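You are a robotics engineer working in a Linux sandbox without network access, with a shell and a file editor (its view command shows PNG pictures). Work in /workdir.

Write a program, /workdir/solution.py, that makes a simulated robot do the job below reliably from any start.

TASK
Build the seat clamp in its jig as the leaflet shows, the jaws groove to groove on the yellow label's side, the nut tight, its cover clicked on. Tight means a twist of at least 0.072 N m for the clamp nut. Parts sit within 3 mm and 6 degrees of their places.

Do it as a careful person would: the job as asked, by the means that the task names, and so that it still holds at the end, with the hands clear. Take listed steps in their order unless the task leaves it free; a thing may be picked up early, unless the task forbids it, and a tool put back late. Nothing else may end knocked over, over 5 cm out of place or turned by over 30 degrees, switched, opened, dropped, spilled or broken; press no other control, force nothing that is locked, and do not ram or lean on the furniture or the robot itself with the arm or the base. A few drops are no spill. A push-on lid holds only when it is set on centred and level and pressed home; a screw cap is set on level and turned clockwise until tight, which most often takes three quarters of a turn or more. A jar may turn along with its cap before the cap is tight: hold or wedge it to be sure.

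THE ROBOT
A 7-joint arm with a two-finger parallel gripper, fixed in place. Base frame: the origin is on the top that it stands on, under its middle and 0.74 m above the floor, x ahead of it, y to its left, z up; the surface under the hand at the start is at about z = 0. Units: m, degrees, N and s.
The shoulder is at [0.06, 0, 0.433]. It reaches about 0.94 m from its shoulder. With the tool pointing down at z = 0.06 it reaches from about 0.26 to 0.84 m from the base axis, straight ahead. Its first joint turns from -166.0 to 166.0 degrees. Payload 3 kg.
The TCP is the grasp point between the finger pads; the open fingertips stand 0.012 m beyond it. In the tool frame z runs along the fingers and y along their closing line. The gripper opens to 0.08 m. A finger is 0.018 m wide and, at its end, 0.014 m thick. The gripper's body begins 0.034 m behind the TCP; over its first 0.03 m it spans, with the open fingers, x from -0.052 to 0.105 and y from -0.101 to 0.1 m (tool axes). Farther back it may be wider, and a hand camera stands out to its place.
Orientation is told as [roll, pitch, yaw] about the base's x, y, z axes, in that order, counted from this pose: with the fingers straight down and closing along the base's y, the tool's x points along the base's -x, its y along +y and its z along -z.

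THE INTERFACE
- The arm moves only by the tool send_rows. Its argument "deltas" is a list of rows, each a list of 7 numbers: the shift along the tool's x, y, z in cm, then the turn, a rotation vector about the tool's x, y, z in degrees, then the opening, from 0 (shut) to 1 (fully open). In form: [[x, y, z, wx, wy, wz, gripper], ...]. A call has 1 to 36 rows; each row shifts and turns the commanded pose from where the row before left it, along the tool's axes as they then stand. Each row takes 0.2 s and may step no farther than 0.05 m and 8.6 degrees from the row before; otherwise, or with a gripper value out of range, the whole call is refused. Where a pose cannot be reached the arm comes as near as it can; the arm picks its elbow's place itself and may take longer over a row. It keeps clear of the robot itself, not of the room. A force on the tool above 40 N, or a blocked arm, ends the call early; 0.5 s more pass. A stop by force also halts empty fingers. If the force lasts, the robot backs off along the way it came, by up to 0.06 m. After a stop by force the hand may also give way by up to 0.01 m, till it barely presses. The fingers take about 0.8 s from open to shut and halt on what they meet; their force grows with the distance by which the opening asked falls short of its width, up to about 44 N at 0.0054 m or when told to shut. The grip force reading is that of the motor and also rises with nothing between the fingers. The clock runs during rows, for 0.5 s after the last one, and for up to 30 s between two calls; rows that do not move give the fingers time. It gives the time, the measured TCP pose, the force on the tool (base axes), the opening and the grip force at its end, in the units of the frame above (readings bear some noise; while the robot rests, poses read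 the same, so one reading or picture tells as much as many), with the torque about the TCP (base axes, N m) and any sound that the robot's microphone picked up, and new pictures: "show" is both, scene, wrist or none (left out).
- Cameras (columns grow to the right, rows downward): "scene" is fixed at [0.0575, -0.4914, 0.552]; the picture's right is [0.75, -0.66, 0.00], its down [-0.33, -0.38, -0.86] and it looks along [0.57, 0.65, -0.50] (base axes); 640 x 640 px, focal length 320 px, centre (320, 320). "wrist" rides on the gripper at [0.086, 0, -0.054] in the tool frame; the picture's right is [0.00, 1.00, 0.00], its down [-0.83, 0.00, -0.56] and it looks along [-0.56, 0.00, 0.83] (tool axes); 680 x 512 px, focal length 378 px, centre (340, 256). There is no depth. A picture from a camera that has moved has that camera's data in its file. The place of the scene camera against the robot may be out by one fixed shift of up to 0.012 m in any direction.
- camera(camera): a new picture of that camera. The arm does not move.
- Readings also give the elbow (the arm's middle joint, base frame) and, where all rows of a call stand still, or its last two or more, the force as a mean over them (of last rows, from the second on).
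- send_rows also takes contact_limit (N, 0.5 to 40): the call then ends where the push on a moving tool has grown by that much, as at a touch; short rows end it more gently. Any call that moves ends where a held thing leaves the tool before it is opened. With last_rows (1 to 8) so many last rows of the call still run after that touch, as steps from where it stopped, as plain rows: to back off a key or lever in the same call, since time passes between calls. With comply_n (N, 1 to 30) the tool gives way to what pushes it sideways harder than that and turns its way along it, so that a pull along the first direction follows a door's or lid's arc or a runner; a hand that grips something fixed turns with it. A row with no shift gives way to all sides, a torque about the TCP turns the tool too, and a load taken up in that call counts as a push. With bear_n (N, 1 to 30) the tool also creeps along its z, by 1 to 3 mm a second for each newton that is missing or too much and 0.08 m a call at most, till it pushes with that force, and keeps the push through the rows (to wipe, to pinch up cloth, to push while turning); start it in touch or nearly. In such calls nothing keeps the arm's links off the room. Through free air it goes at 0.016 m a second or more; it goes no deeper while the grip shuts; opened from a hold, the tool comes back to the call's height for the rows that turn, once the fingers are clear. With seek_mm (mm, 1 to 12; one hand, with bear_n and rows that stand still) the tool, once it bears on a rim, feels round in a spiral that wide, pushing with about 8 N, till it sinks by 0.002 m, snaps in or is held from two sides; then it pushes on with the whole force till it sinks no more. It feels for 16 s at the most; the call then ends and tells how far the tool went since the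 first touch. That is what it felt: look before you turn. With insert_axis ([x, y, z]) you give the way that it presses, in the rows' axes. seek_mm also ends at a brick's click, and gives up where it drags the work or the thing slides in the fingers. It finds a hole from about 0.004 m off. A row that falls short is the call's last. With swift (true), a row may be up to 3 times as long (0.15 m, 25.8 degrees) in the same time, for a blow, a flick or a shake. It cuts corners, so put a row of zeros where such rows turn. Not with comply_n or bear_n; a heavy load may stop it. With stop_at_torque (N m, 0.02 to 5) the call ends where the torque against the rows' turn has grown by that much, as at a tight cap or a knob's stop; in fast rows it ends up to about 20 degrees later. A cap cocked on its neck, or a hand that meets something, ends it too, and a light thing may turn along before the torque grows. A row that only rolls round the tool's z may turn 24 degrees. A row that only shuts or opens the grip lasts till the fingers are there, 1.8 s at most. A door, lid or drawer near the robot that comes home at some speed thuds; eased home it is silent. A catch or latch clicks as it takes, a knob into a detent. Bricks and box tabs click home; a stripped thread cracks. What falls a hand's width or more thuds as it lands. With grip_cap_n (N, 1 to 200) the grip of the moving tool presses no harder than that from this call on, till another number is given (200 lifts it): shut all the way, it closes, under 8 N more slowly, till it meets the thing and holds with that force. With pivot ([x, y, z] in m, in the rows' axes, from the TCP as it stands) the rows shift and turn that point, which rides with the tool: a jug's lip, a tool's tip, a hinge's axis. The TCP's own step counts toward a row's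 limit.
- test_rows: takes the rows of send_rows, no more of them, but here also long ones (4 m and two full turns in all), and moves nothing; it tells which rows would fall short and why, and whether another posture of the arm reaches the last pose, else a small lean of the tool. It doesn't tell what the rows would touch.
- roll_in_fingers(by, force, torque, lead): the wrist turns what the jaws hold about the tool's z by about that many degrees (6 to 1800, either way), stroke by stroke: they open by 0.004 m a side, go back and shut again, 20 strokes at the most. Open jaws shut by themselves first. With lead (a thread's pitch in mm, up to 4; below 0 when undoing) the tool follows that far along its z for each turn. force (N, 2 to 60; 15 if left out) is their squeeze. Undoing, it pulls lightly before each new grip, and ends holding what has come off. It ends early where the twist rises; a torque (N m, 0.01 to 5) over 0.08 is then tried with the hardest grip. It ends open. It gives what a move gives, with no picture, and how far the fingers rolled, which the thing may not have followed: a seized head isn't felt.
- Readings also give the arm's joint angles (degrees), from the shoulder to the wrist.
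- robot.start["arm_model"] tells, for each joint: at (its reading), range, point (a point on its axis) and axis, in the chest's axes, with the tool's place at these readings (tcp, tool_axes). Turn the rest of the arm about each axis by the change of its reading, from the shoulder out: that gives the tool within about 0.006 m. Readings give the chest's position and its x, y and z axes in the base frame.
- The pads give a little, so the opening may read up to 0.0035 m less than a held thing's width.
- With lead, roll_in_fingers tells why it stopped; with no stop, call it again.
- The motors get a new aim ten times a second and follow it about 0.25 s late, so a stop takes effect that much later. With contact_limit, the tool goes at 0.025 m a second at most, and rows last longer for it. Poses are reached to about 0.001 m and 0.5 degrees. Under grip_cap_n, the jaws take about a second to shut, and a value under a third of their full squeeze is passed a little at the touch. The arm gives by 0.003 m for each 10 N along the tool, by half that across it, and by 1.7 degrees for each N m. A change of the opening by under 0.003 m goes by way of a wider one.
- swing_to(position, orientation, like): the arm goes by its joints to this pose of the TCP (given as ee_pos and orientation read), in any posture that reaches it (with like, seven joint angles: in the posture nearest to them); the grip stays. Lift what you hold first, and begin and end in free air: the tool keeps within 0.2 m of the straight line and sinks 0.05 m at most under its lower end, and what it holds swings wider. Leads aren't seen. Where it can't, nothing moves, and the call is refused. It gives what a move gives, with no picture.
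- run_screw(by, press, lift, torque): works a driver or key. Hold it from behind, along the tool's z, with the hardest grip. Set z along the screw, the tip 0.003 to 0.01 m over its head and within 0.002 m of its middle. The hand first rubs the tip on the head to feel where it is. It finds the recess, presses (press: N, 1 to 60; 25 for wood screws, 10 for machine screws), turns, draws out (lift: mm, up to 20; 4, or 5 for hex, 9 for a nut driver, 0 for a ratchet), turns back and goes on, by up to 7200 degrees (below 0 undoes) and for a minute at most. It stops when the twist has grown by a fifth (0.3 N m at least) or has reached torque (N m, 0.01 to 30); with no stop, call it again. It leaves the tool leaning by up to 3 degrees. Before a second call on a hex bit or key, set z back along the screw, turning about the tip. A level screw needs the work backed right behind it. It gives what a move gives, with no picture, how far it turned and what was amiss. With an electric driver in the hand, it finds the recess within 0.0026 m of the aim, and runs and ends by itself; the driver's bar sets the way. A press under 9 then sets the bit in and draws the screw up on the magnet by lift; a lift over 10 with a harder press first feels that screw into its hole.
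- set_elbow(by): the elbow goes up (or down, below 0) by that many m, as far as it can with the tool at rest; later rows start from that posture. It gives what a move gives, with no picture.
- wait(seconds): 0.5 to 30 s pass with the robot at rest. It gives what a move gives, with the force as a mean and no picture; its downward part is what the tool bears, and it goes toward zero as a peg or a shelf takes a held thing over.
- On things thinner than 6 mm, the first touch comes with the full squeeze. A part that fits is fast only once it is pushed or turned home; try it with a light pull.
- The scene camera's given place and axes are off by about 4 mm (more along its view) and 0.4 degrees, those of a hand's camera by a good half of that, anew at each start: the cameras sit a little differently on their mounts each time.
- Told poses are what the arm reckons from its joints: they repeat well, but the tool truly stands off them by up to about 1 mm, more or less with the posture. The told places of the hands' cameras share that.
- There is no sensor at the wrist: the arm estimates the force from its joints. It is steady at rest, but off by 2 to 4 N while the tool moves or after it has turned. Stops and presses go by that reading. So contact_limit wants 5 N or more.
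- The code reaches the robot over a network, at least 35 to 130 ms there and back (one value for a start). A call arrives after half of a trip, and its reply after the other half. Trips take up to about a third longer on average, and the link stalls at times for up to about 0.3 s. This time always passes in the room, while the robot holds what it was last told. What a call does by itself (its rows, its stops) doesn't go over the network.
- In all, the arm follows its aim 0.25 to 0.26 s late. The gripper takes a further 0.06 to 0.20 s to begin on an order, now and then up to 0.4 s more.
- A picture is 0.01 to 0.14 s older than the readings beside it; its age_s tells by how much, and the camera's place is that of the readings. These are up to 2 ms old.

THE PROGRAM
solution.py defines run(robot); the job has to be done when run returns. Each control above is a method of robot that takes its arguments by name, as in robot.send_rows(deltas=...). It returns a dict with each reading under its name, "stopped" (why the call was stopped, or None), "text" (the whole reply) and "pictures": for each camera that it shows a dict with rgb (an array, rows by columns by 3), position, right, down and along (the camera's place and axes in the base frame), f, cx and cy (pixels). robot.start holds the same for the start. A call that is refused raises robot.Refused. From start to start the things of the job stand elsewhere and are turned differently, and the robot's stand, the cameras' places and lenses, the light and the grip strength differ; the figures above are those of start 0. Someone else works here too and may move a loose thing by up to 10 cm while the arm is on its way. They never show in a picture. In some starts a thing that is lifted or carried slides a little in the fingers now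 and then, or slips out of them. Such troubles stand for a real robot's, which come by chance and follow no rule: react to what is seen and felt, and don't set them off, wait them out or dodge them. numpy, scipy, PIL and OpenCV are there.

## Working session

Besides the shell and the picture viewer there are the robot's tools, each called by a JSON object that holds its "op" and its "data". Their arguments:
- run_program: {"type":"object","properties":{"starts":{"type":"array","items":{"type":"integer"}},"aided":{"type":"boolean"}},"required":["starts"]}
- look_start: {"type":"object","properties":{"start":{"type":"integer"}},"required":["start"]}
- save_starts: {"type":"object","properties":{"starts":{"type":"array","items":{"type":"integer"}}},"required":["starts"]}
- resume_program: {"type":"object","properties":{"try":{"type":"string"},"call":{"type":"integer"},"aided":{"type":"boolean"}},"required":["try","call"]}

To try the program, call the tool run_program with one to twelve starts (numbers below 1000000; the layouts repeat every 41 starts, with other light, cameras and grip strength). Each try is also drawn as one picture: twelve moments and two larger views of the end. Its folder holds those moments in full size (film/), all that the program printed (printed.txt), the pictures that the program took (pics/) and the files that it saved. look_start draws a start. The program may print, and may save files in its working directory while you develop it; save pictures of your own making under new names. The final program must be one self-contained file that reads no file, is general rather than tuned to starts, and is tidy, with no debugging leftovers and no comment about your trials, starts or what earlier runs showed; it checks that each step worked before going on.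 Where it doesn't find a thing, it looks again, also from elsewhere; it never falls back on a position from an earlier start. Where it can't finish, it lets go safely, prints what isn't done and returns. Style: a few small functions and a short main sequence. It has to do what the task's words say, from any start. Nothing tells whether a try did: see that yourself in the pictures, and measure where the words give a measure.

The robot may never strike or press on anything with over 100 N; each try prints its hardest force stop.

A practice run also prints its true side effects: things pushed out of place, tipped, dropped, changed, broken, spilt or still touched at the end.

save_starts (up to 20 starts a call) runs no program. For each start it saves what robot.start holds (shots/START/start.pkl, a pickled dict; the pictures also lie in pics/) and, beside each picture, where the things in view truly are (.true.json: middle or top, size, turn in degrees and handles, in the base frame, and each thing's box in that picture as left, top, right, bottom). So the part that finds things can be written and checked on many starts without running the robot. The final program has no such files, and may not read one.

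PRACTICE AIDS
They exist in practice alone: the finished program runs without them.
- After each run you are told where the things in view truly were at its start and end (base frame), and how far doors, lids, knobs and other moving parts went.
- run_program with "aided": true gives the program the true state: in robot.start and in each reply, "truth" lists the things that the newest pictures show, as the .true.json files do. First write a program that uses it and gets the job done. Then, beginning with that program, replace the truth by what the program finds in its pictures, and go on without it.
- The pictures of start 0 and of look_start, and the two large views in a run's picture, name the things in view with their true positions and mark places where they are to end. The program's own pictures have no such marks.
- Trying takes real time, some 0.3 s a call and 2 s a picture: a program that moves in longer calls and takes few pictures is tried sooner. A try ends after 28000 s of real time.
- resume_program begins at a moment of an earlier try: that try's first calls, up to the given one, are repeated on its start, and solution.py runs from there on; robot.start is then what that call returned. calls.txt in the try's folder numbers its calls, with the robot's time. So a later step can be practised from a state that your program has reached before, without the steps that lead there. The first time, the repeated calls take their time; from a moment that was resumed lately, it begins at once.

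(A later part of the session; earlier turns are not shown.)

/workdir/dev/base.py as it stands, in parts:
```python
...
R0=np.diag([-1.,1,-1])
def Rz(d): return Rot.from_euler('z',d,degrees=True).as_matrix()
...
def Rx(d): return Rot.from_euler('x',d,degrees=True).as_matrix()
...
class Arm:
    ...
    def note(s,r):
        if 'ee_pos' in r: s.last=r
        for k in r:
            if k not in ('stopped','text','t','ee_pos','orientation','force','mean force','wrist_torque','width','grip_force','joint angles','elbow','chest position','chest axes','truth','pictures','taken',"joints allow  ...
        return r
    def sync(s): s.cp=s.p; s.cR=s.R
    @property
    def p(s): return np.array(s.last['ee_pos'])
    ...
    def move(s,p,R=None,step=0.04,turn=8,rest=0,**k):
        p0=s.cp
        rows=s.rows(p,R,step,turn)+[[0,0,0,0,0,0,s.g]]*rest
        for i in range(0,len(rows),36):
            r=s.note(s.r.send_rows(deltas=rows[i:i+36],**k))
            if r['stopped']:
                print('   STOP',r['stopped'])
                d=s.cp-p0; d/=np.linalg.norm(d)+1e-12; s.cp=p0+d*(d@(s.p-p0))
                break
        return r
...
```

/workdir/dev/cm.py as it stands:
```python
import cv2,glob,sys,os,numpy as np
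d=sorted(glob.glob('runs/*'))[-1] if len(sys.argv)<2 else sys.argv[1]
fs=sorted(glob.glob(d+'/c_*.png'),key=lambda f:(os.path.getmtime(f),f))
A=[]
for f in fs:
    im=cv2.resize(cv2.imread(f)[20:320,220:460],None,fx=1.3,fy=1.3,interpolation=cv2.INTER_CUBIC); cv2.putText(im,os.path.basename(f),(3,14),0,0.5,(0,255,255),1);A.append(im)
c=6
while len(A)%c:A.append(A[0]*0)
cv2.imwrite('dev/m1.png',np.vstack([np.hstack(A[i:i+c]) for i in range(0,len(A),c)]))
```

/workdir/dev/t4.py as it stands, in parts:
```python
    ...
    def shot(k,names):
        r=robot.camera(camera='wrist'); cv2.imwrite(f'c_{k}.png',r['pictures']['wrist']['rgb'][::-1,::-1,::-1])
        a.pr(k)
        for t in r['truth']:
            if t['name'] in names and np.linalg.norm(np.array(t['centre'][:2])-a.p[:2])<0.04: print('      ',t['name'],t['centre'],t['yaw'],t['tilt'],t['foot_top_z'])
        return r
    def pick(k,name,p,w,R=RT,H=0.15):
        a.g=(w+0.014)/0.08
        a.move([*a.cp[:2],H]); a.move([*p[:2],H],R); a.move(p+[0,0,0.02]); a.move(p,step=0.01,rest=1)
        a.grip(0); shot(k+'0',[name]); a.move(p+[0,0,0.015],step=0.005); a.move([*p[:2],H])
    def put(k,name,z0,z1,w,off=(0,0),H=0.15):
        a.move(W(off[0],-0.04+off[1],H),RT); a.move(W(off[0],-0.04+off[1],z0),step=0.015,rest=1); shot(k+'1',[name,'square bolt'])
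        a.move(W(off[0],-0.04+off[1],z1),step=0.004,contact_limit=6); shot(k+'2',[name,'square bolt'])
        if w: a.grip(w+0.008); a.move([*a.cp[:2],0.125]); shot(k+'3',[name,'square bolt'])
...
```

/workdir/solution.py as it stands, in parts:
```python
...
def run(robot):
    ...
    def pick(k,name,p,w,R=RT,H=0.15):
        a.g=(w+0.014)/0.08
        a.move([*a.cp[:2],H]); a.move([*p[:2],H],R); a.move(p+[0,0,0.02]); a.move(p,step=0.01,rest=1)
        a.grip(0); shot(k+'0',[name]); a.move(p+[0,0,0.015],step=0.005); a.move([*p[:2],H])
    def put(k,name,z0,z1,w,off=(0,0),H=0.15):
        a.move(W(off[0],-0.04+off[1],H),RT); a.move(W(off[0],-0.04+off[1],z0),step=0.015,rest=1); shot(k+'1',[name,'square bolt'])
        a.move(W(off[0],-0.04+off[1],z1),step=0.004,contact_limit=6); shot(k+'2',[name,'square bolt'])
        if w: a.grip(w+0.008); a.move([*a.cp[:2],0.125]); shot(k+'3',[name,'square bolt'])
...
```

{"op": "run_program", "data": {"starts": [3], "aided": true}}

```text
start 3: the program ran to its end; ended at 66 s after 64 calls; force stops 0; side effects: none; picture: runs/007_start3/film.png
truly, at the start (base frame, m): square bolt middle [0.315, 0.65, 0.049], turned -90.0 degrees; washer middle [0.145, 0.62, 0.025], turned -90.0 degrees; black jaw middle [0.143, 0.69, 0.028], turned -90.0 degrees; silver jaw middle [0.223, 0.69, 0.028], turned 90.0 degrees; post band middle [0.082, 0.39, 0.012], turned 127.0 degrees; silver jaw middle [0.223, 0.31, 0.028], turned -90.0 degrees; black jaw middle [0.143, 0.31, 0.028], turned 90.0 degrees; washer middle [0.145, 0.38, 0.025], turned -90.0 degrees; clamp nut middle [0.225, 0.38, 0.028], turned -90.0 degrees; nut cover middle [0.393, 0.461, 0.019], turned 137.0 degrees; clamp jig middle [0.225,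 0.5, 0.033], turned -90.0 degrees; clamp work board middle [0.255, 0.5, 0.015], turned -90.0 degrees; clamp leaflet middle [0.523, 0.499, 0.133], turned -90.0 degrees
truly, at the end (base frame, m): square bolt middle [0.215, 0.5, 0.061], turned -90.0 degrees; black jaw middle [0.213, 0.5, 0.04], turned -91.0 degrees; silver jaw middle [0.213, 0.5, 0.047], turned 89.0 degrees; post band middle [0.082, 0.39, 0.012], turned 127.0 degrees; silver jaw middle [0.223, 0.31, 0.028], turned -90.0 degrees; black jaw middle [0.143, 0.31, 0.028], turned 90.0 degrees; washer middle [0.145, 0.38, 0.025], turned -90.0 degrees; clamp nut middle [0.225, 0.38, 0.028], turned -90.0 degrees; nut cover middle [0.393, 0.461, 0.019], turned 137.0 degrees; clamp jig middle [0.225, 0.5, 0.033], turned -90.0 degrees; clamp work board middle [0.255, 0.5, 0.015], turned -90.0 degrees; clamp leaflet middle [0.523, 0.499, 0.133], turned -90.0 degrees
  square bolt [0.215, 0.5, 0.061] -90.0 0 [0.024, 0.098]
       washer [0.215, 0.501, 0.107] -90.0 0 [0.106, 0.108]
w12 29.4 p [214.9 500.7  71.7] err [-0.1  0.7 -0.3] [0. 0. 0.] F [-1.5, 0.0, 0.6] w 0.0214 24.4
       square bolt [0.215, 0.5, 0.061] -90.0 1 [0.024, 0.098]
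       washer [0.215, 0.501, 0.063] -90.0 0 [0.062, 0.064]
w13 31.9 p [215.1 500.8 124.4] err [ 0.1  0.8 -0.6] [0. 0. 0.] F [0.1, 0.5, -0.7] w 0.0304 0.1
       square bolt [0.215, 0.5, 0.061] -90.0 0 [0.024, 0.098]
       washer [0.215, 0.5, 0.036] -91.0 0 [0.035, 0.037]
b10 38.7 p [144.9 690.8  35.9] err [-0.1  0.8 -0.1] [0. 0. 0.] F [-0.6, 0.5, 0.0] w 0.0292 23.9
       black jaw [0.143, 0.691, 0.028] -91.0 0 [0.024, 0.031]
b11 44.4 p [214.8 500.6 117.5] err [-0.2  0.6 -0.5] [0. 0. 0.] F [-0.4, 0.1, 0.5] w 0.0287 24.3
       square bolt [0.215, 0.5, 0.061] -90.0 0 [0.024, 0.098]
       black jaw [0.211, 0.501, 0.106] -90.0 1 [0.102, 0.11]
   ## stopped in row 5 the force on the tool changed by as much as was asked; the commanded pose now lies on the row's line, as far along as the tool got
   STOP stopped in row 5: the force on the tool changed by as much as was asked; the commanded pose now lies on the row's line, as far along as the tool got
b12 46.0 p [215.1 501.4 109.3] err [ 0.1  1.4 -0. ] [0. 0. 0.] F [-0.1, 1.2, -1.8] w 0.0288 23.9
       square bolt [0.215, 0.5, 0.061] -90.0 0 [0.024, 0.098]
       black jaw [0.211, 0.501, 0.099] -90.0 19 [0.091, 0.108]
b13 48.4 p [215.  500.6 125.1] err [0.  0.6 0.1] [0. 0. 0.] F [-0.5, 1.6, -1.7] w 0.0378 0.1
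       square bolt [0.215, 0.5, 0.061] -90.0 0 [0.024, 0.098]
       black jaw [0.213, 0.5, 0.04] -91.0 0 [0.036, 0.044]
s10 55.2 p [224.7 690.7  37.1] err [-0.3  0.7  1.1] [0. 0. 0.] F [-0.2, 0.4, -0.1] w 0.0292 23.8
       silver jaw [0.223, 0.691, 0.028] 90.0 180 [0.024, 0.032]
s11 60.5 p [215.2 500.6 118.6] err [0.2 0.6 0.6] [0. 0. 0.] F [-0.1, -0.3, -0.5] w 0.0292 23.6
       square bolt [0.215, 0.5, 0.061] -90.0 0 [0.024, 0.098]
       silver jaw [0.213, 0.501, 0.11] 90.0 180 [0.105, 0.114]
s12 63.6 p [214.3 500.7  73. ] err [-0.7  0.7  1. ] [0.1 0.  0. ] F [0.9, 0.7, 0.0] w 0.0292 23.3
       square bolt [0.215, 0.501, 0.061] -90.0 1 [0.024, 0.098]
       silver jaw [0.212, 0.501, 0.064] 90.0 180 [0.06, 0.068]
s13 65.8 p [215.3 499.9 125.8] err [ 0.3 -0.1  0.8] [0.1 0.  0. ] F [-1.0, 0.8, -0.7] w 0.0382 0.1
       square bolt [0.215, 0.5, 0.061] -90.0 0 [0.024, 0.098]
       silver jaw [0.213, 0.5, 0.047] 89.0 180 [0.043, 0.051]
```

```bash
cd /workdir; head -22 $(ls -d runs/* | tail -1)/printed.txt; python3 dev/cm.py
```

```text
bolt0 6.6 p [315.3 650.9  65.9] err [ 0.3  0.9 -0.1] [0. 0. 0.] F [-0.4, 1.2, 1.4] w 0.0076 24.0
       square bolt [0.315, 0.651, 0.049] -90.0 0 [0.012, 0.086]
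bolt1 11.9 p [214.7 500.6  91.6] err [-0.3  0.6 -0.4] [0. 0. 0.] F [-0.9, 1.1, 1.1] w 0.0076 24.1
       square bolt [0.214, 0.501, 0.075] -90.0 0 [0.038, 0.111]
   ## stopped in row 3 the force on the tool changed by as much as was asked; the commanded pose now lies on the row's line, as far along as the tool got
   STOP stopped in row 3: the force on the tool changed by as much as was asked; the commanded pose now lies on the row's line, as far along as the tool got
bolt2 13.1 p [215.1 500.3  87.2] err [ 0.1  0.3 -0. ] [0. 0. 0.] F [-0.6, -1.2, -1.2] w 0.0076 24.4
       square bolt [0.215, 0.501, 0.07] -90.0 0 [0.033, 0.107]
bolt3 15.1 p [214.7 500.3 124.9] err [-0.3  0.3 -0.1] [0. 0. 0.] F [-0.8, -0.9, -0.8] w 0.0176 0.1
       square bolt [0.215, 0.5, 0.061] -90.0 0 [0.024, 0.098]
w10 21.3 p [144.7 620.6  34.1] err [-0.3  0.6  0.1] [0. 0. 0.] F [-0.9, -1.9, -0.7] w 0.0214 24.3
       washer [0.145, 0.621, 0.025] -90.0 0 [0.024, 0.026]
w11 26.4 p [214.5 500.8 116. ] err [-0.5  0.8  0. ] [0. 0. 0.] F [0.5, -1.6, -0.6] w 0.0214 23.9
       square bolt [0.215, 0.5, 0.061] -90.0 0 [0.024, 0.098]
       washer [0.215, 0.501, 0.107] -90.0 0 [0.106, 0.108]
w12 29.4 p [214.9 500.7  71.7] err [-0.1  0.7 -0.3] [0. 0. 0.] F [-1.5, 0.0, 0.6] w 0.0214 24.4
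       square bolt [0.215, 0.5, 0.061] -90.0 1 [0.024, 0.098]
       washer [0.215, 0.501, 0.063] -90.0 0 [0.062, 0.064]
w13 31.9 p [215.1 500.8 124.4] err [ 0.1  0.8 -0.6] [0. 0. 0.] F [0.1, 0.5, -0.7] w 0.0304 0.1
       square bolt [0.215, 0.5, 0.061] -90.0 0 [0.024, 0.098]
       washer [0.215, 0.5, 0.036] -91.0 0 [0.035, 0.037]
b10 38.7 p [144.9 690.8  35.9] err [-0.1  0.8 -0.1] [0. 0. 0.] F [-0.6, 0.5, 0.0] w 0.0292 23.9
```

View /workdir/dev/m1.png

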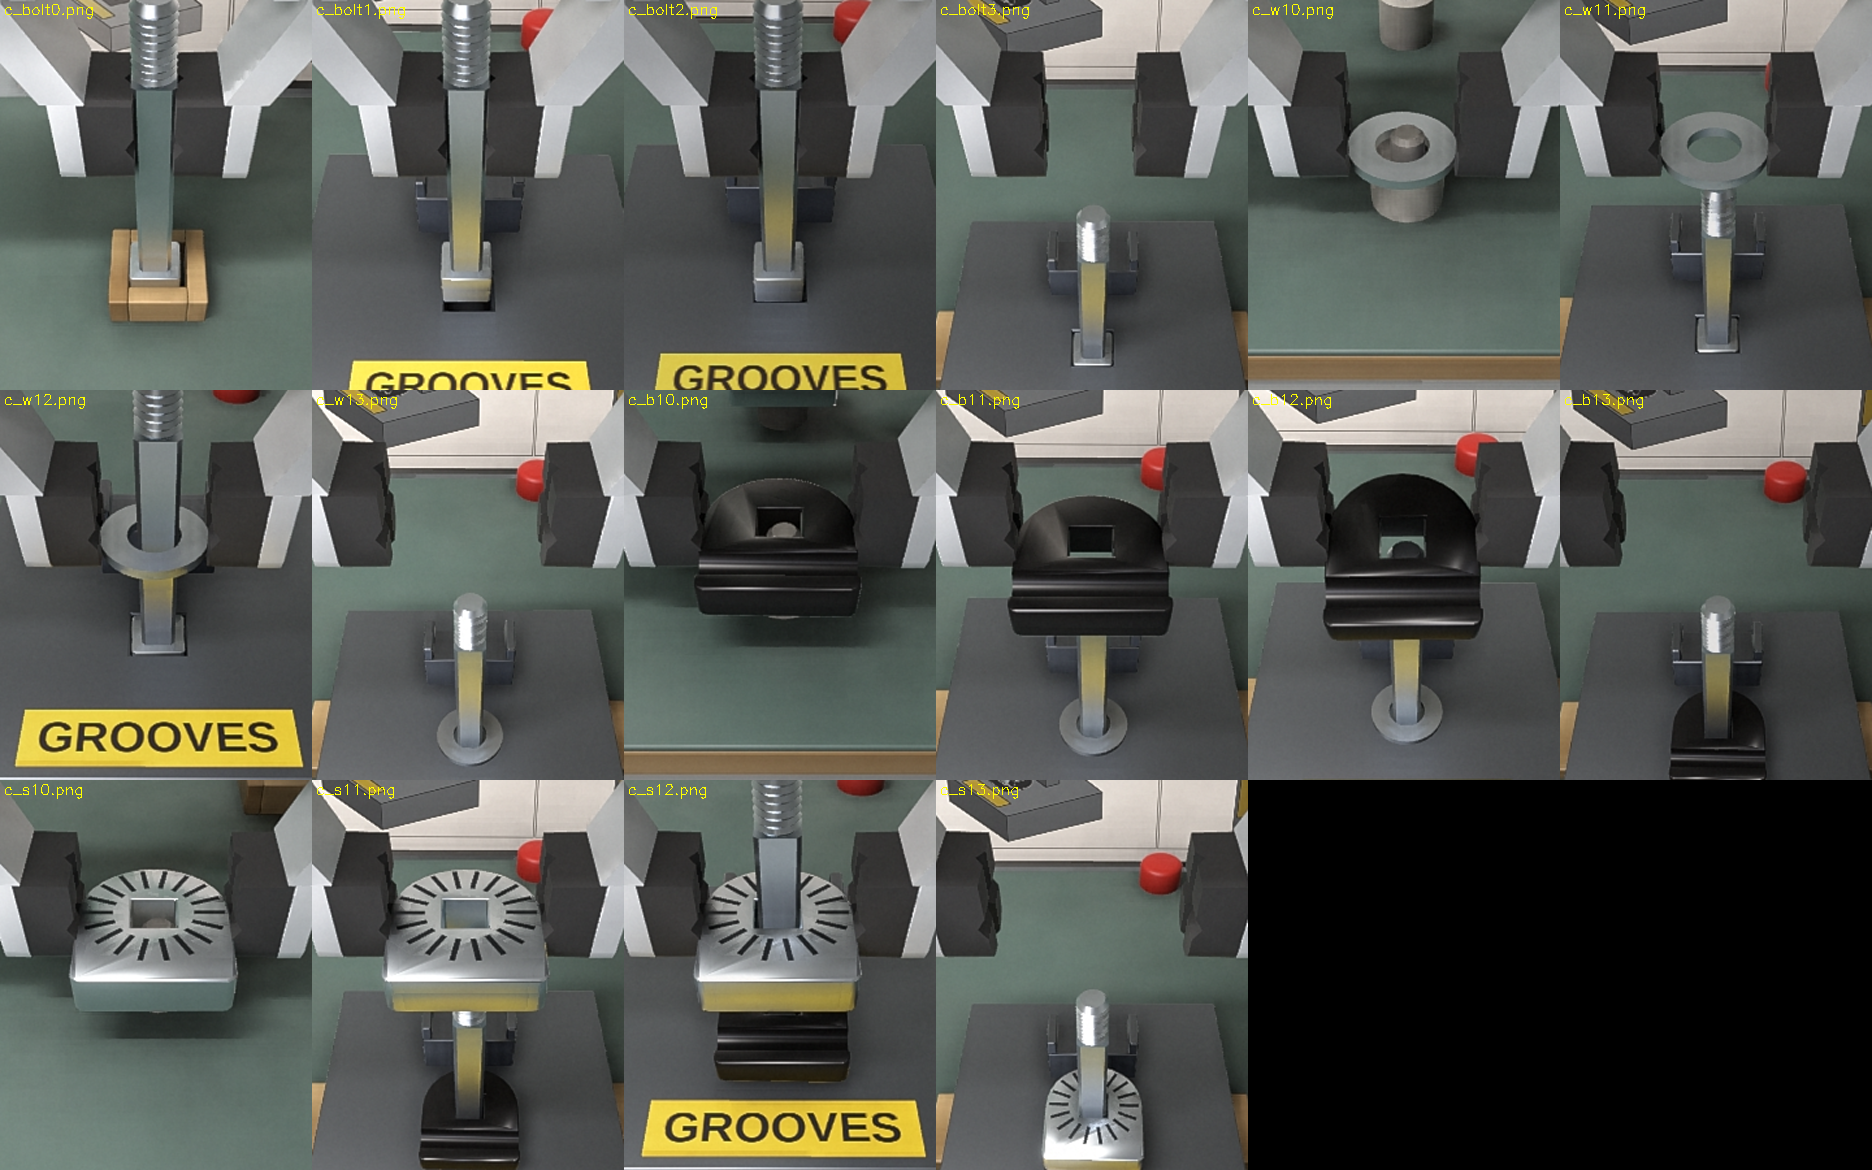

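```bash
cd /workdir; sed -i "s/            if k not in ('stopped'/            if not k.startswith('stopped') and k not in ('stopped'/; s/print('   STOP',r\['stopped'\])/print('   STOP',r['stopped'][:70])/" dev/base.py
head -n -4 dev/t4.py > dev/t5.py; cat >> dev/t5.py <<'E'
    Rb=Rz(127)@Rx(5); c=np.array([0.082,0.39,0.012])
    pick('band','post band',c+Rb@[0,0.010,0.016],0.022,Rb@Rz(90)@R0,H=0.16); put('band','post band',0.132,0.077,0.022,off=(0,0.0255),H=0.16)
    pick('s2','silver jaw',W(0.19,-0.03,0.036),0.03); put('s2','silver jaw',0.118,0.08,0.03)
    pick('b2','black jaw',W(0.19,-0.11,0.036),0.03); put('b2','black jaw',0.118,0.088,0.03)
    pick('w2','washer',W(0.12,-0.11,0.034),0.022); put('w2','washer',0.116,0.098,0.022)
    pick('n','clamp nut',W(0.12,-0.03,0.039),0.013); put('n','clamp nut',0.12,0.104,0)
    print(robot.roll_in_fingers(by=1800,force=15,torque=0.08,lead=1.25)['text'])
    a.note(robot.wait(seconds=0.5)); a.sync()
    shot('n3',['clamp nut','square bolt','washer'])
E
cat dev/base.py dev/t5.py > solution.py; tail -3 runs/007_start3/calls.txt
```

```text
62 64.8 s send_rows
63 65.8 s send_rows
64 65.9 s camera
```

{"op": "resume_program", "data": {"try": "007_start3", "call": 63, "aided": true}}

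```text
start 3: the program ran to its end; ended at 153 s after 80 calls; force stops 5, the hardest at 49 N; side effects: none; picture: runs/008_start3/film.png
truly, at the start (base frame, m): square bolt middle [0.315, 0.65, 0.049], turned -90.0 degrees; washer middle [0.145, 0.62, 0.025], turned -90.0 degrees; black jaw middle [0.143, 0.69, 0.028], turned -90.0 degrees; silver jaw middle [0.223, 0.69, 0.028], turned 90.0 degrees; post band middle [0.082, 0.39, 0.012], turned 127.0 degrees; silver jaw middle [0.223, 0.31, 0.028], turned -90.0 degrees; black jaw middle [0.143, 0.31, 0.028], turned 90.0 degrees; washer middle [0.145, 0.38, 0.025], turned -90.0 degrees; clamp nut middle [0.225, 0.38, 0.028], turned -90.0 degrees; nut cover middle [0.393, 0.461, 0.019], turned 137.0 degrees; clamp jig middle [0.225, 0.5, 0.033], turned -90.0 degrees; clamp work board middle [0.255, 0.5, 0.015], turned -90.0 degrees; clamp leaflet middle [0.523, 0.499, 0.133], turned -90.0 degrees
truly, at the end (base frame, m): silver jaw middle [0.213, 0.501, 0.047], turned 88.0 degrees; post band middle [0.082, 0.39, 0.012], turned 127.0 degrees; silver jaw middle [0.223, 0.31, 0.028], turned -90.0 degrees; black jaw middle [0.143, 0.31, 0.028], turned 90.0 degrees; nut cover middle [0.393, 0.461, 0.019], turned 137.0 degrees; clamp jig middle [0.224, 0.5, 0.033], turned -90.0 degrees; clamp work board middle [0.255, 0.5, 0.015], turned -90.0 degrees; yellow cloth middle [0.276, 0.982, 0.018], its own corners [[0.16, 0.944, 0.001], [0.251, 0.977, 0.001], [0.394, 1.076, 0.001], [0.287, 0.936, 0.055]], 21% lying open; clamp leaflet middle [0.523, 0.499, 0.133], turned -90.0 degrees
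9] F [0.6, 0.8, -0.7] w 0.038 0.0
   ## stops so far 3, the hardest at 46 N
   ## stops so far 3, the hardest at 46 N
   ## stops so far 4, the hardest at 46 N
   STOP stopped in row 3: the force on the tool passed its limit at 40 N (the 
   ## stops so far 5, the hardest at 49 N
   STOP stopped in row 3: the force on the tool passed its limit at 49 N (the 
   ## stops so far 5, the hardest at 49 N
w20 128.3 p [167.7 499.4  62.6] err [ 22.7 119.4  -0.9] [ 3.64  1.08 61.81] F [-0.1, -1.1, -0.2] w 0.0 12.6
   ## stops so far 5, the hardest at 49 N
   ## stops so far 5, the hardest at 49 N
   ## stops so far 5, the hardest at 49 N
   ## stops so far 5, the hardest at 49 N
w21 133.5 p [ 97.9 615.  123.7] err [-117.1  115.     7.7] [ 3.64  1.08 61.81] F [-0.4, 0.1, 0.3] w 0.0 12.6
   ## stops so far 5, the hardest at 49 N
w22 135.1 p [ 96.6 615.6 105.7] err [-118.4  115.6    7.7] [ 3.69  0.99 61.81] F [0.3, 1.0, 0.7] w 0.0 13.0
   ## stops so far 5, the hardest at 49 N
   ## stops so far 5, the hardest at 49 N
w23 137.1 p [ 98.1 614.9 132.3] err [-116.9  114.9    7.3] [ 3.69  0.99 61.81] F [1.4, 0.9, -1.5] w 0.03 0.0
   ## stops so far 5, the hardest at 49 N
   ## stops so far 5, the hardest at 49 N
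   ## stops so far 5, the hardest at 49 N
   ## stops so far 5, the hardest at 49 N
   ## stops so far 5, the hardest at 49 N
n0 143.3 p [204.1 570.4  40.3] err [-20.9 190.4   1.3] [ 3.6   0.93 61.61] F [0.8, 0.5, -0.4] w 0.0 18.6
   ## stops so far 5, the hardest at 49 N
   ## stops so far 5, the hardest at 49 N
   ## stops so far 5, the hardest at 49 N
   ## stops so far 5, the hardest at 49 N
n1 148.2 p [ 98.1 614.7 127.7] err [-116.9  114.7    7.7] [ 3.6   0.93 61.61] F [0.2, 0.6, -0.1] w 0.0 19.1
   ## stops so far 5, the hardest at 49 N
n2 149.7 p [ 97.7 616.2 111.7] err [-117.3  116.2    7.7] [ 3.6   0.93 61.61] F [0.5, -0.9, 0.5] w 0.0 19.1
t: 151.8
ee_pos: [0.0974, 0.6161, 0.1118]
orientation: [3.4, -1.0, 61.6]
force: [0.9, -0.9, 0.2]
mean force: [0.84, -0.87, 0.2]
wrist_torque: [0.23, 0.0, -0.04]
width: 0.0
grip_force: 19.3
joint angles: [113.1, 45.8, -26.2, 108.8, 41.4, 32.5, -3.1]
elbow: [-0.0149, 0.2701, 0.5999]
chest position: [0.0002, 0.0001, 0.4331]
chest axes: [[1.0, 0.0, 0.0], [0.0, 1.0, 0.0], [0.0, 0.0, 1.0]]
stops so far: 5, the hardest at 49 N
fingers rolled: 0.0
strokes: 0
stopped: the jaws are shut, and hold nothing
   ## stops so far 5, the hardest at 49 N
n3 152.9 p [ 97.4 616.1 111.8] err [0. 0. 0.] [0. 0. 0.] F [0.8, -0.9, 0.0] w 0.0 19.0
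```

```bash
cd /workdir; head -50 $(ls -d runs/* | tail -1)/printed.txt | grep -v 'square bolt .*0.5, 0.061. -90.0 0'; python3 dev/cm.py
```

```text
   ## out of reach, approached as far as the arm can row 11 (row 11: the arm would meet the robot's body; short by 0.008 m and 6.0 degrees)
band0 73.3 p [131.1 439.3  29.6] err [55.94 54.46  0.79] [ 2.75  0.93 61.96] F [1.5, 1.2, -2.5] w 0.0 18.0
band1 81.3 p [110.8 636.1 139.8] err [-129.7  136.1    7.8] [ 2.61  0.95 61.9 ] F [-1.6, 0.4, 1.7] w 0.0 18.4
band2 84.7 p [108.5 637.9  85.2] err [-132.   137.9    8.2] [ 2.61  0.95 61.9 ] F [0.2, 0.3, 0.7] w 0.0 17.6
band3 87.0 p [110.4 636.  132.6] err [-130.1  136.     7.6] [ 2.61  0.95 61.9 ] F [0.1, 0.2, -1.0] w 0.03 0.0
   ## stops so far 1, the hardest at 40 N
   STOP stopped in row 3: the force on the tool passed its limit at 40 N (the 
   ## stops so far 1, the hardest at 40 N
s20 93.2 p [269.1 536.8  46.1] err [ 44.1 226.8   1.3] [ 2.7   1.01 62.  ] F [2.9, -0.3, 2.9] w 0.0 17.0
   ## stops so far 1, the hardest at 40 N
   ## stops so far 1, the hardest at 40 N
   ## stops so far 1, the hardest at 40 N
   ## stops so far 1, the hardest at 40 N
s21 98.3 p [ 98.8 614.4 126. ] err [-116.2  114.4    8. ] [ 2.74  1.15 62.  ] F [-0.2, 0.7, 0.1] w 0.0 16.2
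   ## stops so far 1, the hardest at 40 N
s22 101.0 p [ 97.  615.8  88.3] err [-118.   115.8    8.3] [ 2.74  1.15 61.9 ] F [1.8, -0.4, 0.7] w 0.0 16.5
   ## stops so far 1, the hardest at 40 N
   ## stops so far 1, the hardest at 40 N
s23 103.4 p [ 98.7 614.8 133. ] err [-116.3  114.8    8. ] [ 2.79  1.06 61.9 ] F [0.7, -0.6, -0.4] w 0.038 0.1
   ## stops so far 1, the hardest at 40 N
   ## stops so far 1, the hardest at 40 N
   ## stops so far 2, the hardest at 40 N
   STOP stopped in row 3: the force on the tool passed its limit at 40 N (the 
   ## stops so far 3, the hardest at 46 N
   STOP stopped in row 3: the force on the tool passed its limit at 46 N (the 
   ## stops so far 3, the hardest at 46 N
b20 110.7 p [231.6 465.1  59.4] err [ 86.6 155.1  -0.9] [ 4.25  1.71 62.39] F [0.6, -0.2, -0.6] w 0.0 17.3
   ## stops so far 3, the hardest at 46 N
   ## stops so far 3, the hardest at 46 N
   ## stops so far 3, the hardest at 46 N
   ## stops so far 3, the hardest at 46 N
b21 117.6 p [100.2 612.5 132.1] err [-114.8  112.5   14.1] [ 4.25  1.71 62.39] F [0.7, -0.8, -0.4] w 0.0 16.2
   ## stops so far 3, the hardest at 46 N
b22 119.8 p [ 97.7 614.2 101.4] err [-117.3  114.2   13.4] [ 4.25  1.71 62.39] F [-0.7, -0.2, 0.9] w 0.0 17.0
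   ## stops so far 3, the hardest at 46 N
   ## stops so far 3, the hardest at 46 N
b23 121.8 p [ 99.3 612.3 137.9] err [-115.7  112.3   12.9] [ 4.25  1.71 62.39] F [0.6, 0.8, -0.7] w 0.038 0.0
   ## stops so far 3, the hardest at 46 N
   ## stops so far 3, the hardest at 46 N
   ## stops so far 4, the hardest at 46 N
   STOP stopped in row 3: the force on the tool passed its limit at 40 N (the 
   ## stops so far 5, the hardest at 49 N
   STOP stopped in row 3: the force on the tool passed its limit at 49 N (the 
   ## stops so far 5, the hardest at 49 N
w20 128.3 p [167.7 499.4  62.6] err [ 22.7 119.4  -0.9] [ 3.64  1.08 61.81] F [-0.1, -1.1, -0.2] w 0.0 12.6
   ## stops so far 5, the hardest at 49 N
   ## stops so far 5, the hardest at 49 N
   ## stops so far 5, the hardest at 49 N
   ## stops so far 5, the hardest at 49 N
w21 133.5 p [ 97.9 615.  123.7] err [-117.1  115.     7.7] [ 3.64  1.08 61.81] F [-0.4, 0.1, 0.3] w 0.0 12.6
```

View /workdir/dev/m1.png

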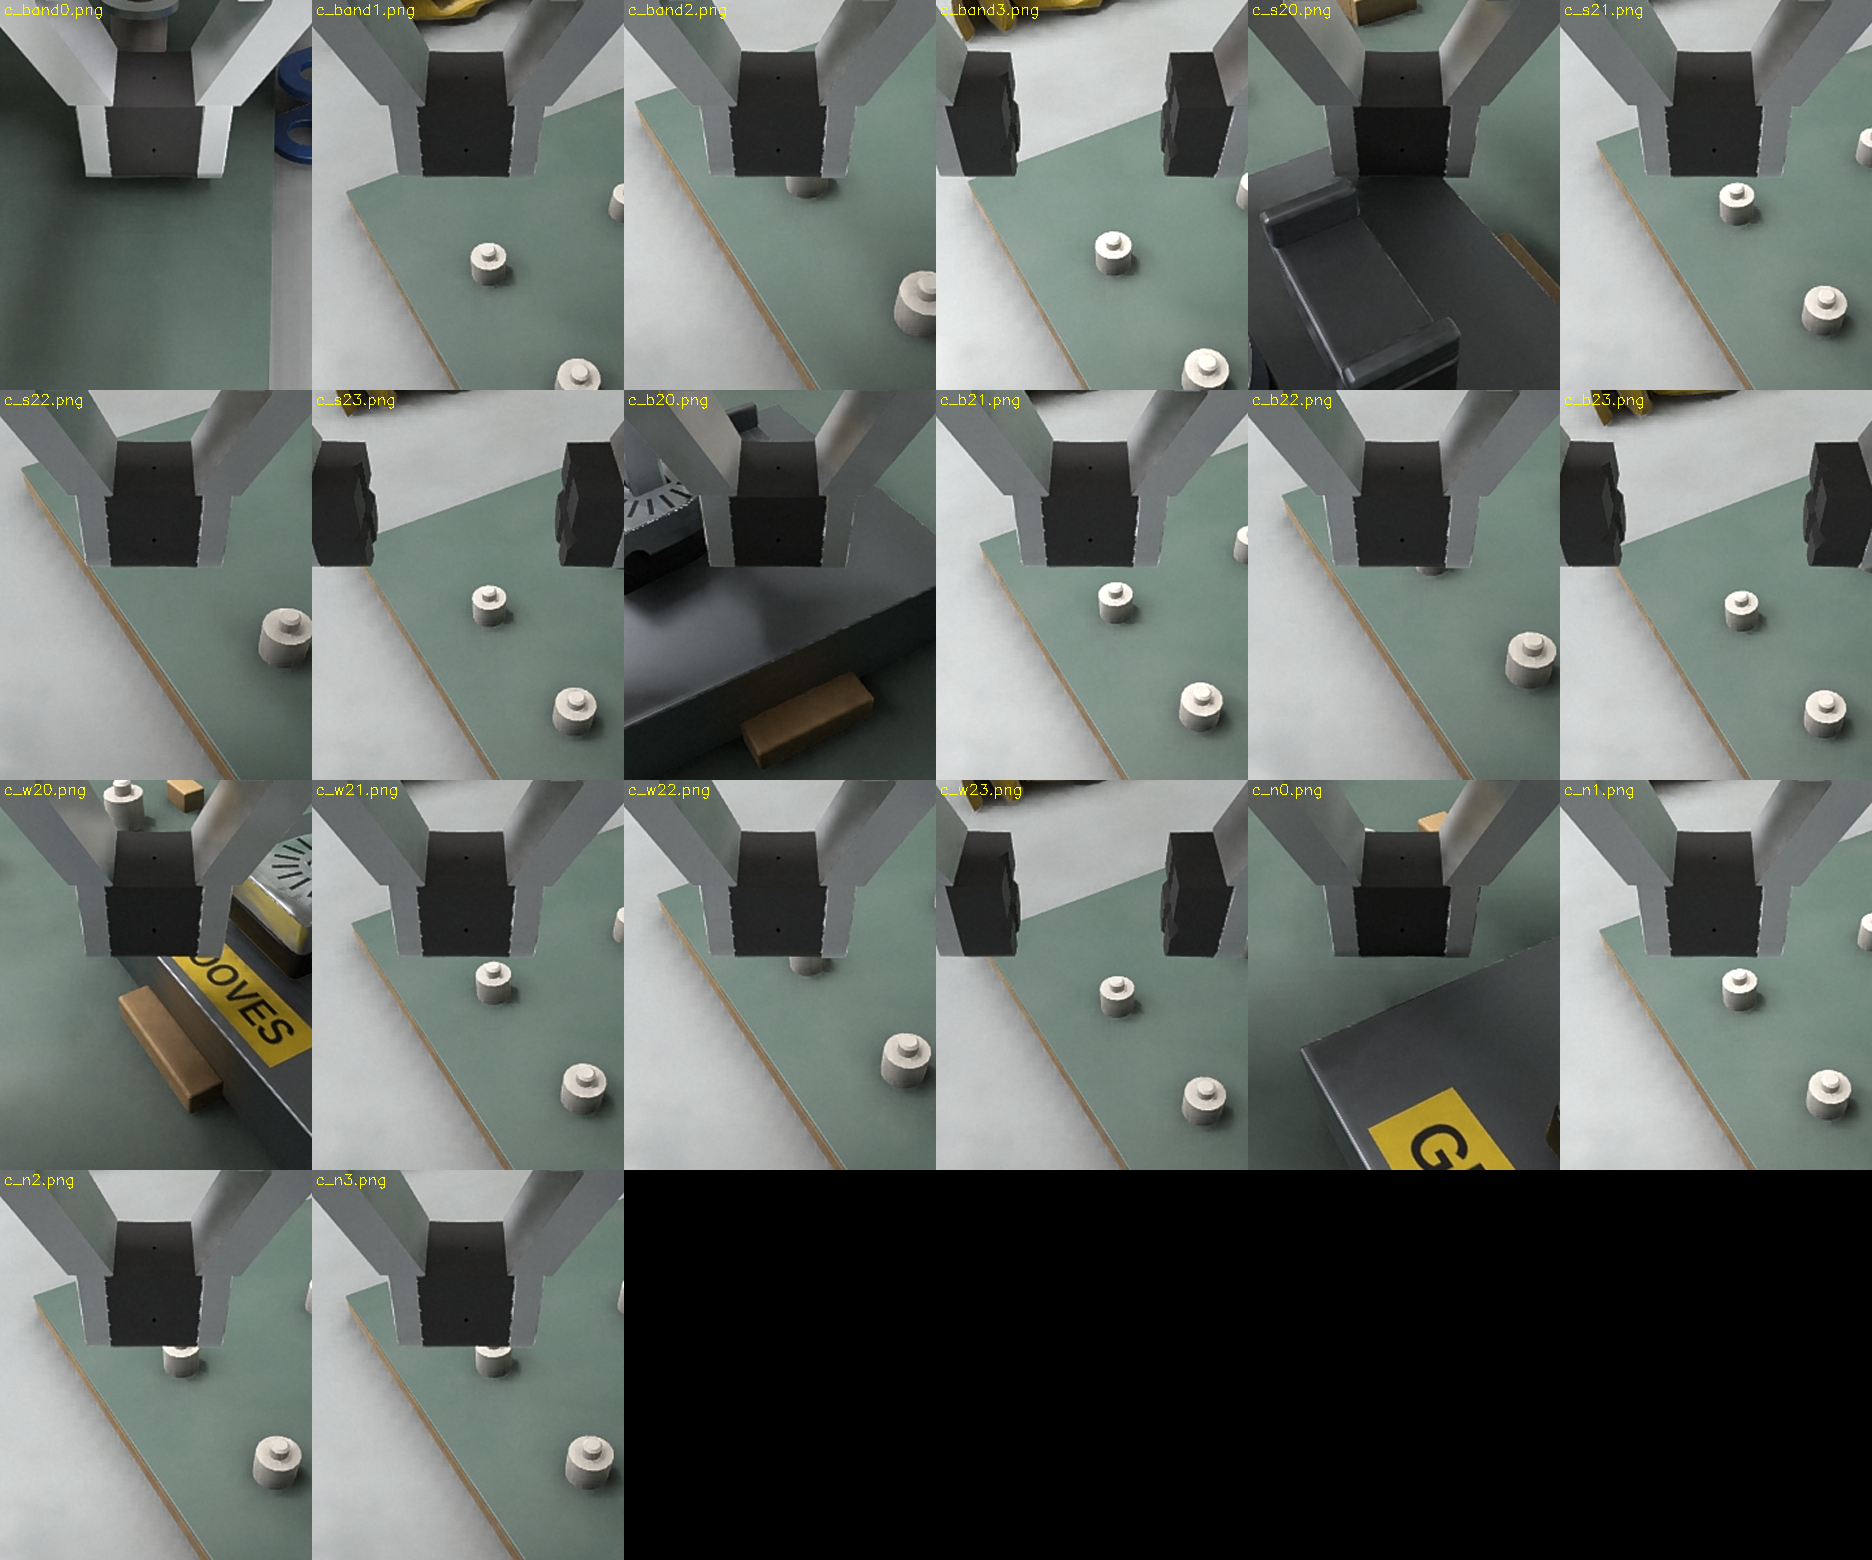

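```bash
cd /workdir; python3 - <<'E'
s=open('dev/base.py').read()
s=s.replace("        return r\n    def sync","        if any(k.startswith('out of') for k in r): raise Exception('short')\n        return r\n    def sync")
s+='''    def travel(s,p,R):
        az=lambda q:np.degrees(np.arctan2(q[1],q[0]-0.06))
        yaw=lambda M:np.degrees(np.arctan2(-M[0,1],M[1,1]))
        d=(yaw(R)-yaw(s.cR)+180)%360-180
        j=s.last['joint angles'][6]+az(p)-az(s.cp)
        d=min((d,d+360,d-360),key=lambda t:abs(j-t+45))
        if abs(d)>150: s.move((s.cp+p)/2,Rz(d/2)@s.cR)
        return s.move(p,R)
'''
open('dev/base.py','w').write(s)
s=open('dev/t5.py').read()
s=s.replace("a.move([*p[:2],H],R)","a.travel([*p[:2],H],R)").replace("a.move(W(off[0],-0.04+off[1],H),RT)","a.travel(W(off[0],-0.04+off[1],H),RT)")
open('dev/t5.py','w').write(s)
E
sed -i 's/fx=1.3,fy=1.3/fx=1.0,fy=1.0/; s/^c=6/c=8/' dev/cm.py
cat dev/base.py dev/t5.py > solution.py
```

```text
(no output)
```

{"op": "resume_program", "data": {"try": "007_start3", "call": 63, "aided": true}}

```text
start 3: the program crashed; ended at 112 s after 37 calls; force stops 0; side effects: none; picture: runs/009_start3/film.png
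truly, at the start (base frame, m): square bolt middle [0.315, 0.65, 0.049], turned -90.0 degrees; washer middle [0.145, 0.62, 0.025], turned -90.0 degrees; black jaw middle [0.143, 0.69, 0.028], turned -90.0 degrees; silver jaw middle [0.223, 0.69, 0.028], turned 90.0 degrees; post band middle [0.082, 0.39, 0.012], turned 127.0 degrees; silver jaw middle [0.223, 0.31, 0.028], turned -90.0 degrees; black jaw middle [0.143, 0.31, 0.028], turned 90.0 degrees; washer middle [0.145, 0.38, 0.025], turned -90.0 degrees; clamp nut middle [0.225, 0.38, 0.028], turned -90.0 degrees; nut cover middle [0.393, 0.461, 0.019], turned 137.0 degrees; clamp jig middle [0.225, 0.5, 0.033], turned -90.0 degrees; clamp work board middle [0.255, 0.5, 0.015], turned -90.0 degrees; clamp leaflet middle [0.523, 0.499, 0.133], turned -90.0 degrees
truly, at the end (base frame, m): post band middle [0.249, 0.594, 0.023], turned -169.0 degrees; silver jaw middle [0.213, 0.5, 0.055], turned -90.0 degrees; black jaw middle [0.143, 0.31, 0.028], turned 90.0 degrees; washer middle [0.145, 0.38, 0.025], turned -90.0 degrees; nut cover middle [0.393, 0.461, 0.019], turned 137.0 degrees; clamp jig middle [0.225, 0.5, 0.033], turned -90.0 degrees; clamp work board middle [0.255, 0.5, 0.015], turned -90.0 degrees; clamp leaflet middle [0.523, 0.499, 0.133], turned -90.0 degrees
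nd2 88.9 p [240.1 499.9 126.1] err [-0.4 -0.1 -0. ] [ 0.2 -0.1  0.1] F [-0.8, -0.1, -0.8] w 0.0217 23.7
       square bolt [0.215, 0.5, 0.061] -90.0 0 [0.024, 0.098]
       post band [0.233, 0.5, 0.109] -90.0 4 [0.094, 0.124]
band3 90.7 p [240.1 499.9 124.8] err [-0.4 -0.1 -0.2] [ 0.2 -0.1  0.2] F [-0.3, 0.1, -0.8] w 0.0298 0.0
       square bolt [0.215, 0.5, 0.061] -90.0 0 [0.024, 0.098]
s20 97.1 p [224.9 310.8  35.9] err [-0.1  0.8 -0.1] [ 0.2 -0.1  0.1] F [-0.3, -0.1, -1.1] w 0.0292 23.9
       silver jaw [0.223, 0.311, 0.028] -91.0 0 [0.024, 0.032]
s21 102.5 p [215.  500.5 117.9] err [ 0.   0.5 -0.1] [ 0.2 -0.1  0.1] F [-0.9, -1.5, -1.9] w 0.0292 24.0
       square bolt [0.215, 0.5, 0.061] -90.0 0 [0.024, 0.098]
       silver jaw [0.212, 0.5, 0.047] 89.0 180 [0.043, 0.051]
       silver jaw [0.213, 0.501, 0.11] -91.0 0 [0.106, 0.114]
s22 105.2 p [215.  500.4  80.4] err [0.  0.4 0.4] [ 0.2 -0.1  0.1] F [-0.8, 1.5, 0.3] w 0.0292 23.7
       square bolt [0.215, 0.5, 0.061] -90.0 0 [0.024, 0.098]
       silver jaw [0.213, 0.5, 0.047] 89.0 180 [0.043, 0.051]
       silver jaw [0.213, 0.501, 0.073] -91.0 0 [0.069, 0.077]
s23 107.4 p [214.6 500.2 124.9] err [-0.4  0.2 -0.1] [ 0.2 -0.1  0.2] F [-0.1, 0.7, -1.2] w 0.0382 0.2
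       square bolt [0.215, 0.5, 0.061] -90.0 0 [0.024, 0.098]
       silver jaw [0.213, 0.5, 0.047] 89.0 180 [0.043, 0.051]
       silver jaw [0.213, 0.5, 0.055] -90.0 0 [0.051, 0.059]
   ## out of reach, approached as far as the arm can row 3 (row 3: the arm would meet the robot's body; short by 0.012 m and 0.0 degrees)
Traceback (most recent call last):
  File "solution.py", line 84, in run
    pick('b2','black jaw',W(0.19,-0.11,0.036),0.03); put('b2','black jaw',0.118,0.088,0.03)
    ~~~~^^^^^^^^^^^^^^^^^^^^^^^^^^^^^^^^^^^^^^^^^^^
  File "solution.py", line 75, in pick
    a.move([*a.cp[:2],H]); a.travel([*p[:2],H],R); a.move(p+[0,0,0.02]); a.move(p,step=0.01,rest=1)
                                                   ~~~~~~^^^^^^^^^^^^^^
  File "solution.py", line 39, in move
    r=s.note(s.r.send_rows(deltas=rows[i:i+36],**k))
  File "solution.py", line 17, in note
    if any(k.startswith('out of') for k in r): raise Exception('short')
                                               ^^^^^^^^^^^^^^^^^^^^^^^^
Exception: short
```

```bash
cd /workdir; head -36 $(ls -d runs/* | tail -1)/printed.txt | grep -v 'square bolt .*0.5, 0.061. -90.0 0'; python3 dev/cm.py
```

```text
band0 77.1 p [ 75.3 385.3  29. ] err [0.14 0.46 0.19] [-0.2   0.1  -0.19] F [-2.3, -0.5, 3.5] w 0.0217 23.9
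       post band [0.082, 0.39, 0.012] 127.0 5 [-0.003, 0.028]
band1 87.6 p [240.2 500.2 132.6] err [-0.3  0.2  0.6] [ 0.2 -0.1  0.1] F [1.0, 1.3, 0.1] w 0.0217 23.9
       post band [0.233, 0.5, 0.115] -90.0 5 [0.1, 0.131]
   STOP stopped in row 3: the force on the tool changed by as much as was aske
band2 88.9 p [240.1 499.9 126.1] err [-0.4 -0.1 -0. ] [ 0.2 -0.1  0.1] F [-0.8, -0.1, -0.8] w 0.0217 23.7
       post band [0.233, 0.5, 0.109] -90.0 4 [0.094, 0.124]
band3 90.7 p [240.1 499.9 124.8] err [-0.4 -0.1 -0.2] [ 0.2 -0.1  0.2] F [-0.3, 0.1, -0.8] w 0.0298 0.0
s20 97.1 p [224.9 310.8  35.9] err [-0.1  0.8 -0.1] [ 0.2 -0.1  0.1] F [-0.3, -0.1, -1.1] w 0.0292 23.9
       silver jaw [0.223, 0.311, 0.028] -91.0 0 [0.024, 0.032]
s21 102.5 p [215.  500.5 117.9] err [ 0.   0.5 -0.1] [ 0.2 -0.1  0.1] F [-0.9, -1.5, -1.9] w 0.0292 24.0
       silver jaw [0.212, 0.5, 0.047] 89.0 180 [0.043, 0.051]
       silver jaw [0.213, 0.501, 0.11] -91.0 0 [0.106, 0.114]
s22 105.2 p [215.  500.4  80.4] err [0.  0.4 0.4] [ 0.2 -0.1  0.1] F [-0.8, 1.5, 0.3] w 0.0292 23.7
       silver jaw [0.213, 0.5, 0.047] 89.0 180 [0.043, 0.051]
       silver jaw [0.213, 0.501, 0.073] -91.0 0 [0.069, 0.077]
s23 107.4 p [214.6 500.2 124.9] err [-0.4  0.2 -0.1] [ 0.2 -0.1  0.2] F [-0.1, 0.7, -1.2] w 0.0382 0.2
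       silver jaw [0.213, 0.5, 0.047] 89.0 180 [0.043, 0.051]
       silver jaw [0.213, 0.5, 0.055] -90.0 0 [0.051, 0.059]
   ## out of reach, approached as far as the arm can row 3 (row 3: the arm would meet the robot's body; short by 0.012 m and 0.0 degrees)
Traceback (most recent call last):
  File "solution.py", line 84, in run
    pick('b2','black jaw',W(0.19,-0.11,0.036),0.03); put('b2','black jaw',0.118,0.088,0.03)
    ~~~~^^^^^^^^^^^^^^^^^^^^^^^^^^^^^^^^^^^^^^^^^^^
  File "solution.py", line 75, in pick
    a.move([*a.cp[:2],H]); a.travel([*p[:2],H],R); a.move(p+[0,0,0.02]); a.move(p,step=0.01,rest=1)
```

View /workdir/dev/m1.png

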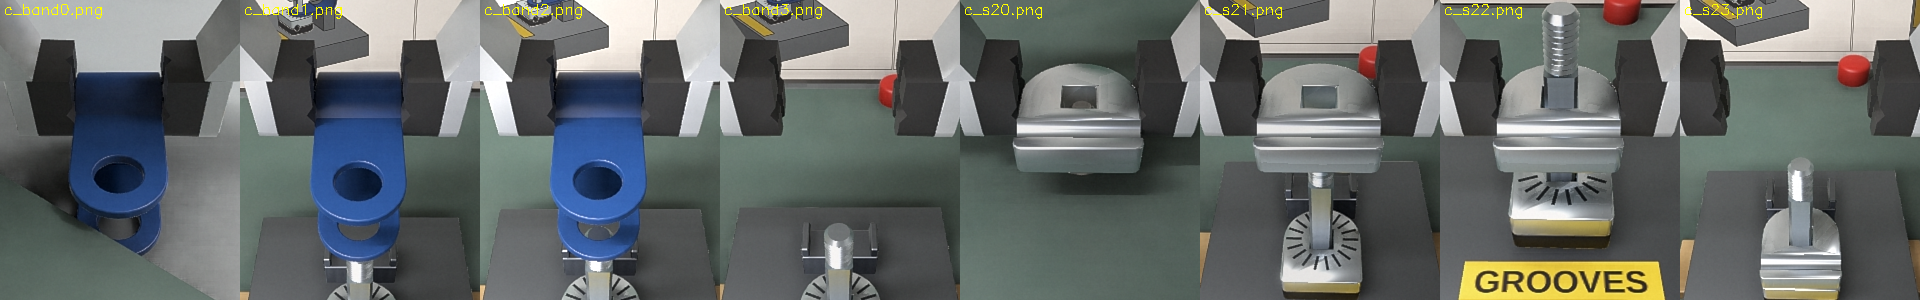

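```bash
cd /workdir; cat > dev/t6.py <<'E'
import time
def run(robot):
    a=Arm(robot)
    th=robot.start['truth']
    js=[t for t in th if 'jaw' in t['name'] and np.hypot(*t['centre'][:2])<0.42]
    bolt=[t for t in th if t['name']=='square bolt'][0]
    first=True
    for t in js:
        c=np.array(t['centre']); u=c[:2]-[0.06,0]; u/=np.linalg.norm(u)
        s=''
        for dy in range(0,360,45):
            R=Rz(bolt['yaw']+90+dy)@R0
            j7=(np.degrees(np.arctan2(u[1],u[0]))-(bolt['yaw']+90+dy)+225)%360-225
            try: a.travel(np.array([*(u*0.45+[0.06,0]),0.2]),R)
            except Exception as e: a.sync(); s+=f' {dy}({j7:.0f}):X'; continue
            cp,cR=a.cp,a.cR
            rows=a.rows([*c[:2],0.15],R,step=4)+a.rows([*c[:2],0.036],R,step=4)
            a.cp,a.cR=cp,cR
            t0=time.time(); r=robot.test_rows(deltas=rows)
            print(t['name'],c,dy,round(j7),a.last['joint angles'][6],round(time.time()-t0,2),r['text'][:150].replace('\n',' | '))
            if first: print([k for k in r]); first=False
        print(s)
E
cat dev/base.py dev/t6.py > solution.py
python3 -c "
import json,numpy as np
def bp(s,u,v,z):
    c=json.load(open(f'shots/{s}/pics/000_scene.json'));d=np.array(c['along'])+np.array(c['right'])*(u-320)/c['f']+np.array(c['down'])*(v-320)/c['f'];p=np.array(c['position']);print(s,np.round(p+d*(z-p[2])/d[2],3))
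bp(0,215,458,0.1);bp(0,0,610,0.1)
k=4/3
bp(3,(1076-960)*k,334*k,.1);bp(3,(1172-960)*k,360*k,.1);bp(3,(1188-960)*k,287*k,.1);bp(3,(1105-960)*k,283*k,.1)
bp(8,(1528-1440)*k,(822-480)*k,.1);bp(8,(1683-1440)*k,(793-480)*k,.1);bp(8,(1558-1440)*k,(728-480)*k,.1)
for i in range(8): print([json.load(open(f'shots/{i}/pics/000_{c}.json'))['f'] for c in ('scene','wrist')],end=' ')
"
```

```text
0 [ 0.149 -0.129  0.1  ]
0 [-0.113 -0.153  0.1  ]
3 [-0.137 -0.113  0.1  ]
3 [ 0.201 -0.109  0.1  ]
3 [0.138 0.216 0.1  ]
3 [-0.216  0.141  0.1  ]
8 [-0.197 -0.128  0.1  ]
8 [ 0.145 -0.13   0.1  ]
8 [-0.206  0.236  0.1  ]
[320.4, 378.3] [306.9, 378.3] [238.8, 378.3] [298.6, 378.3] [244.3, 378.3] [284.1, 378.3] [289.3, 378.3] [291.3, 378.3] 
```

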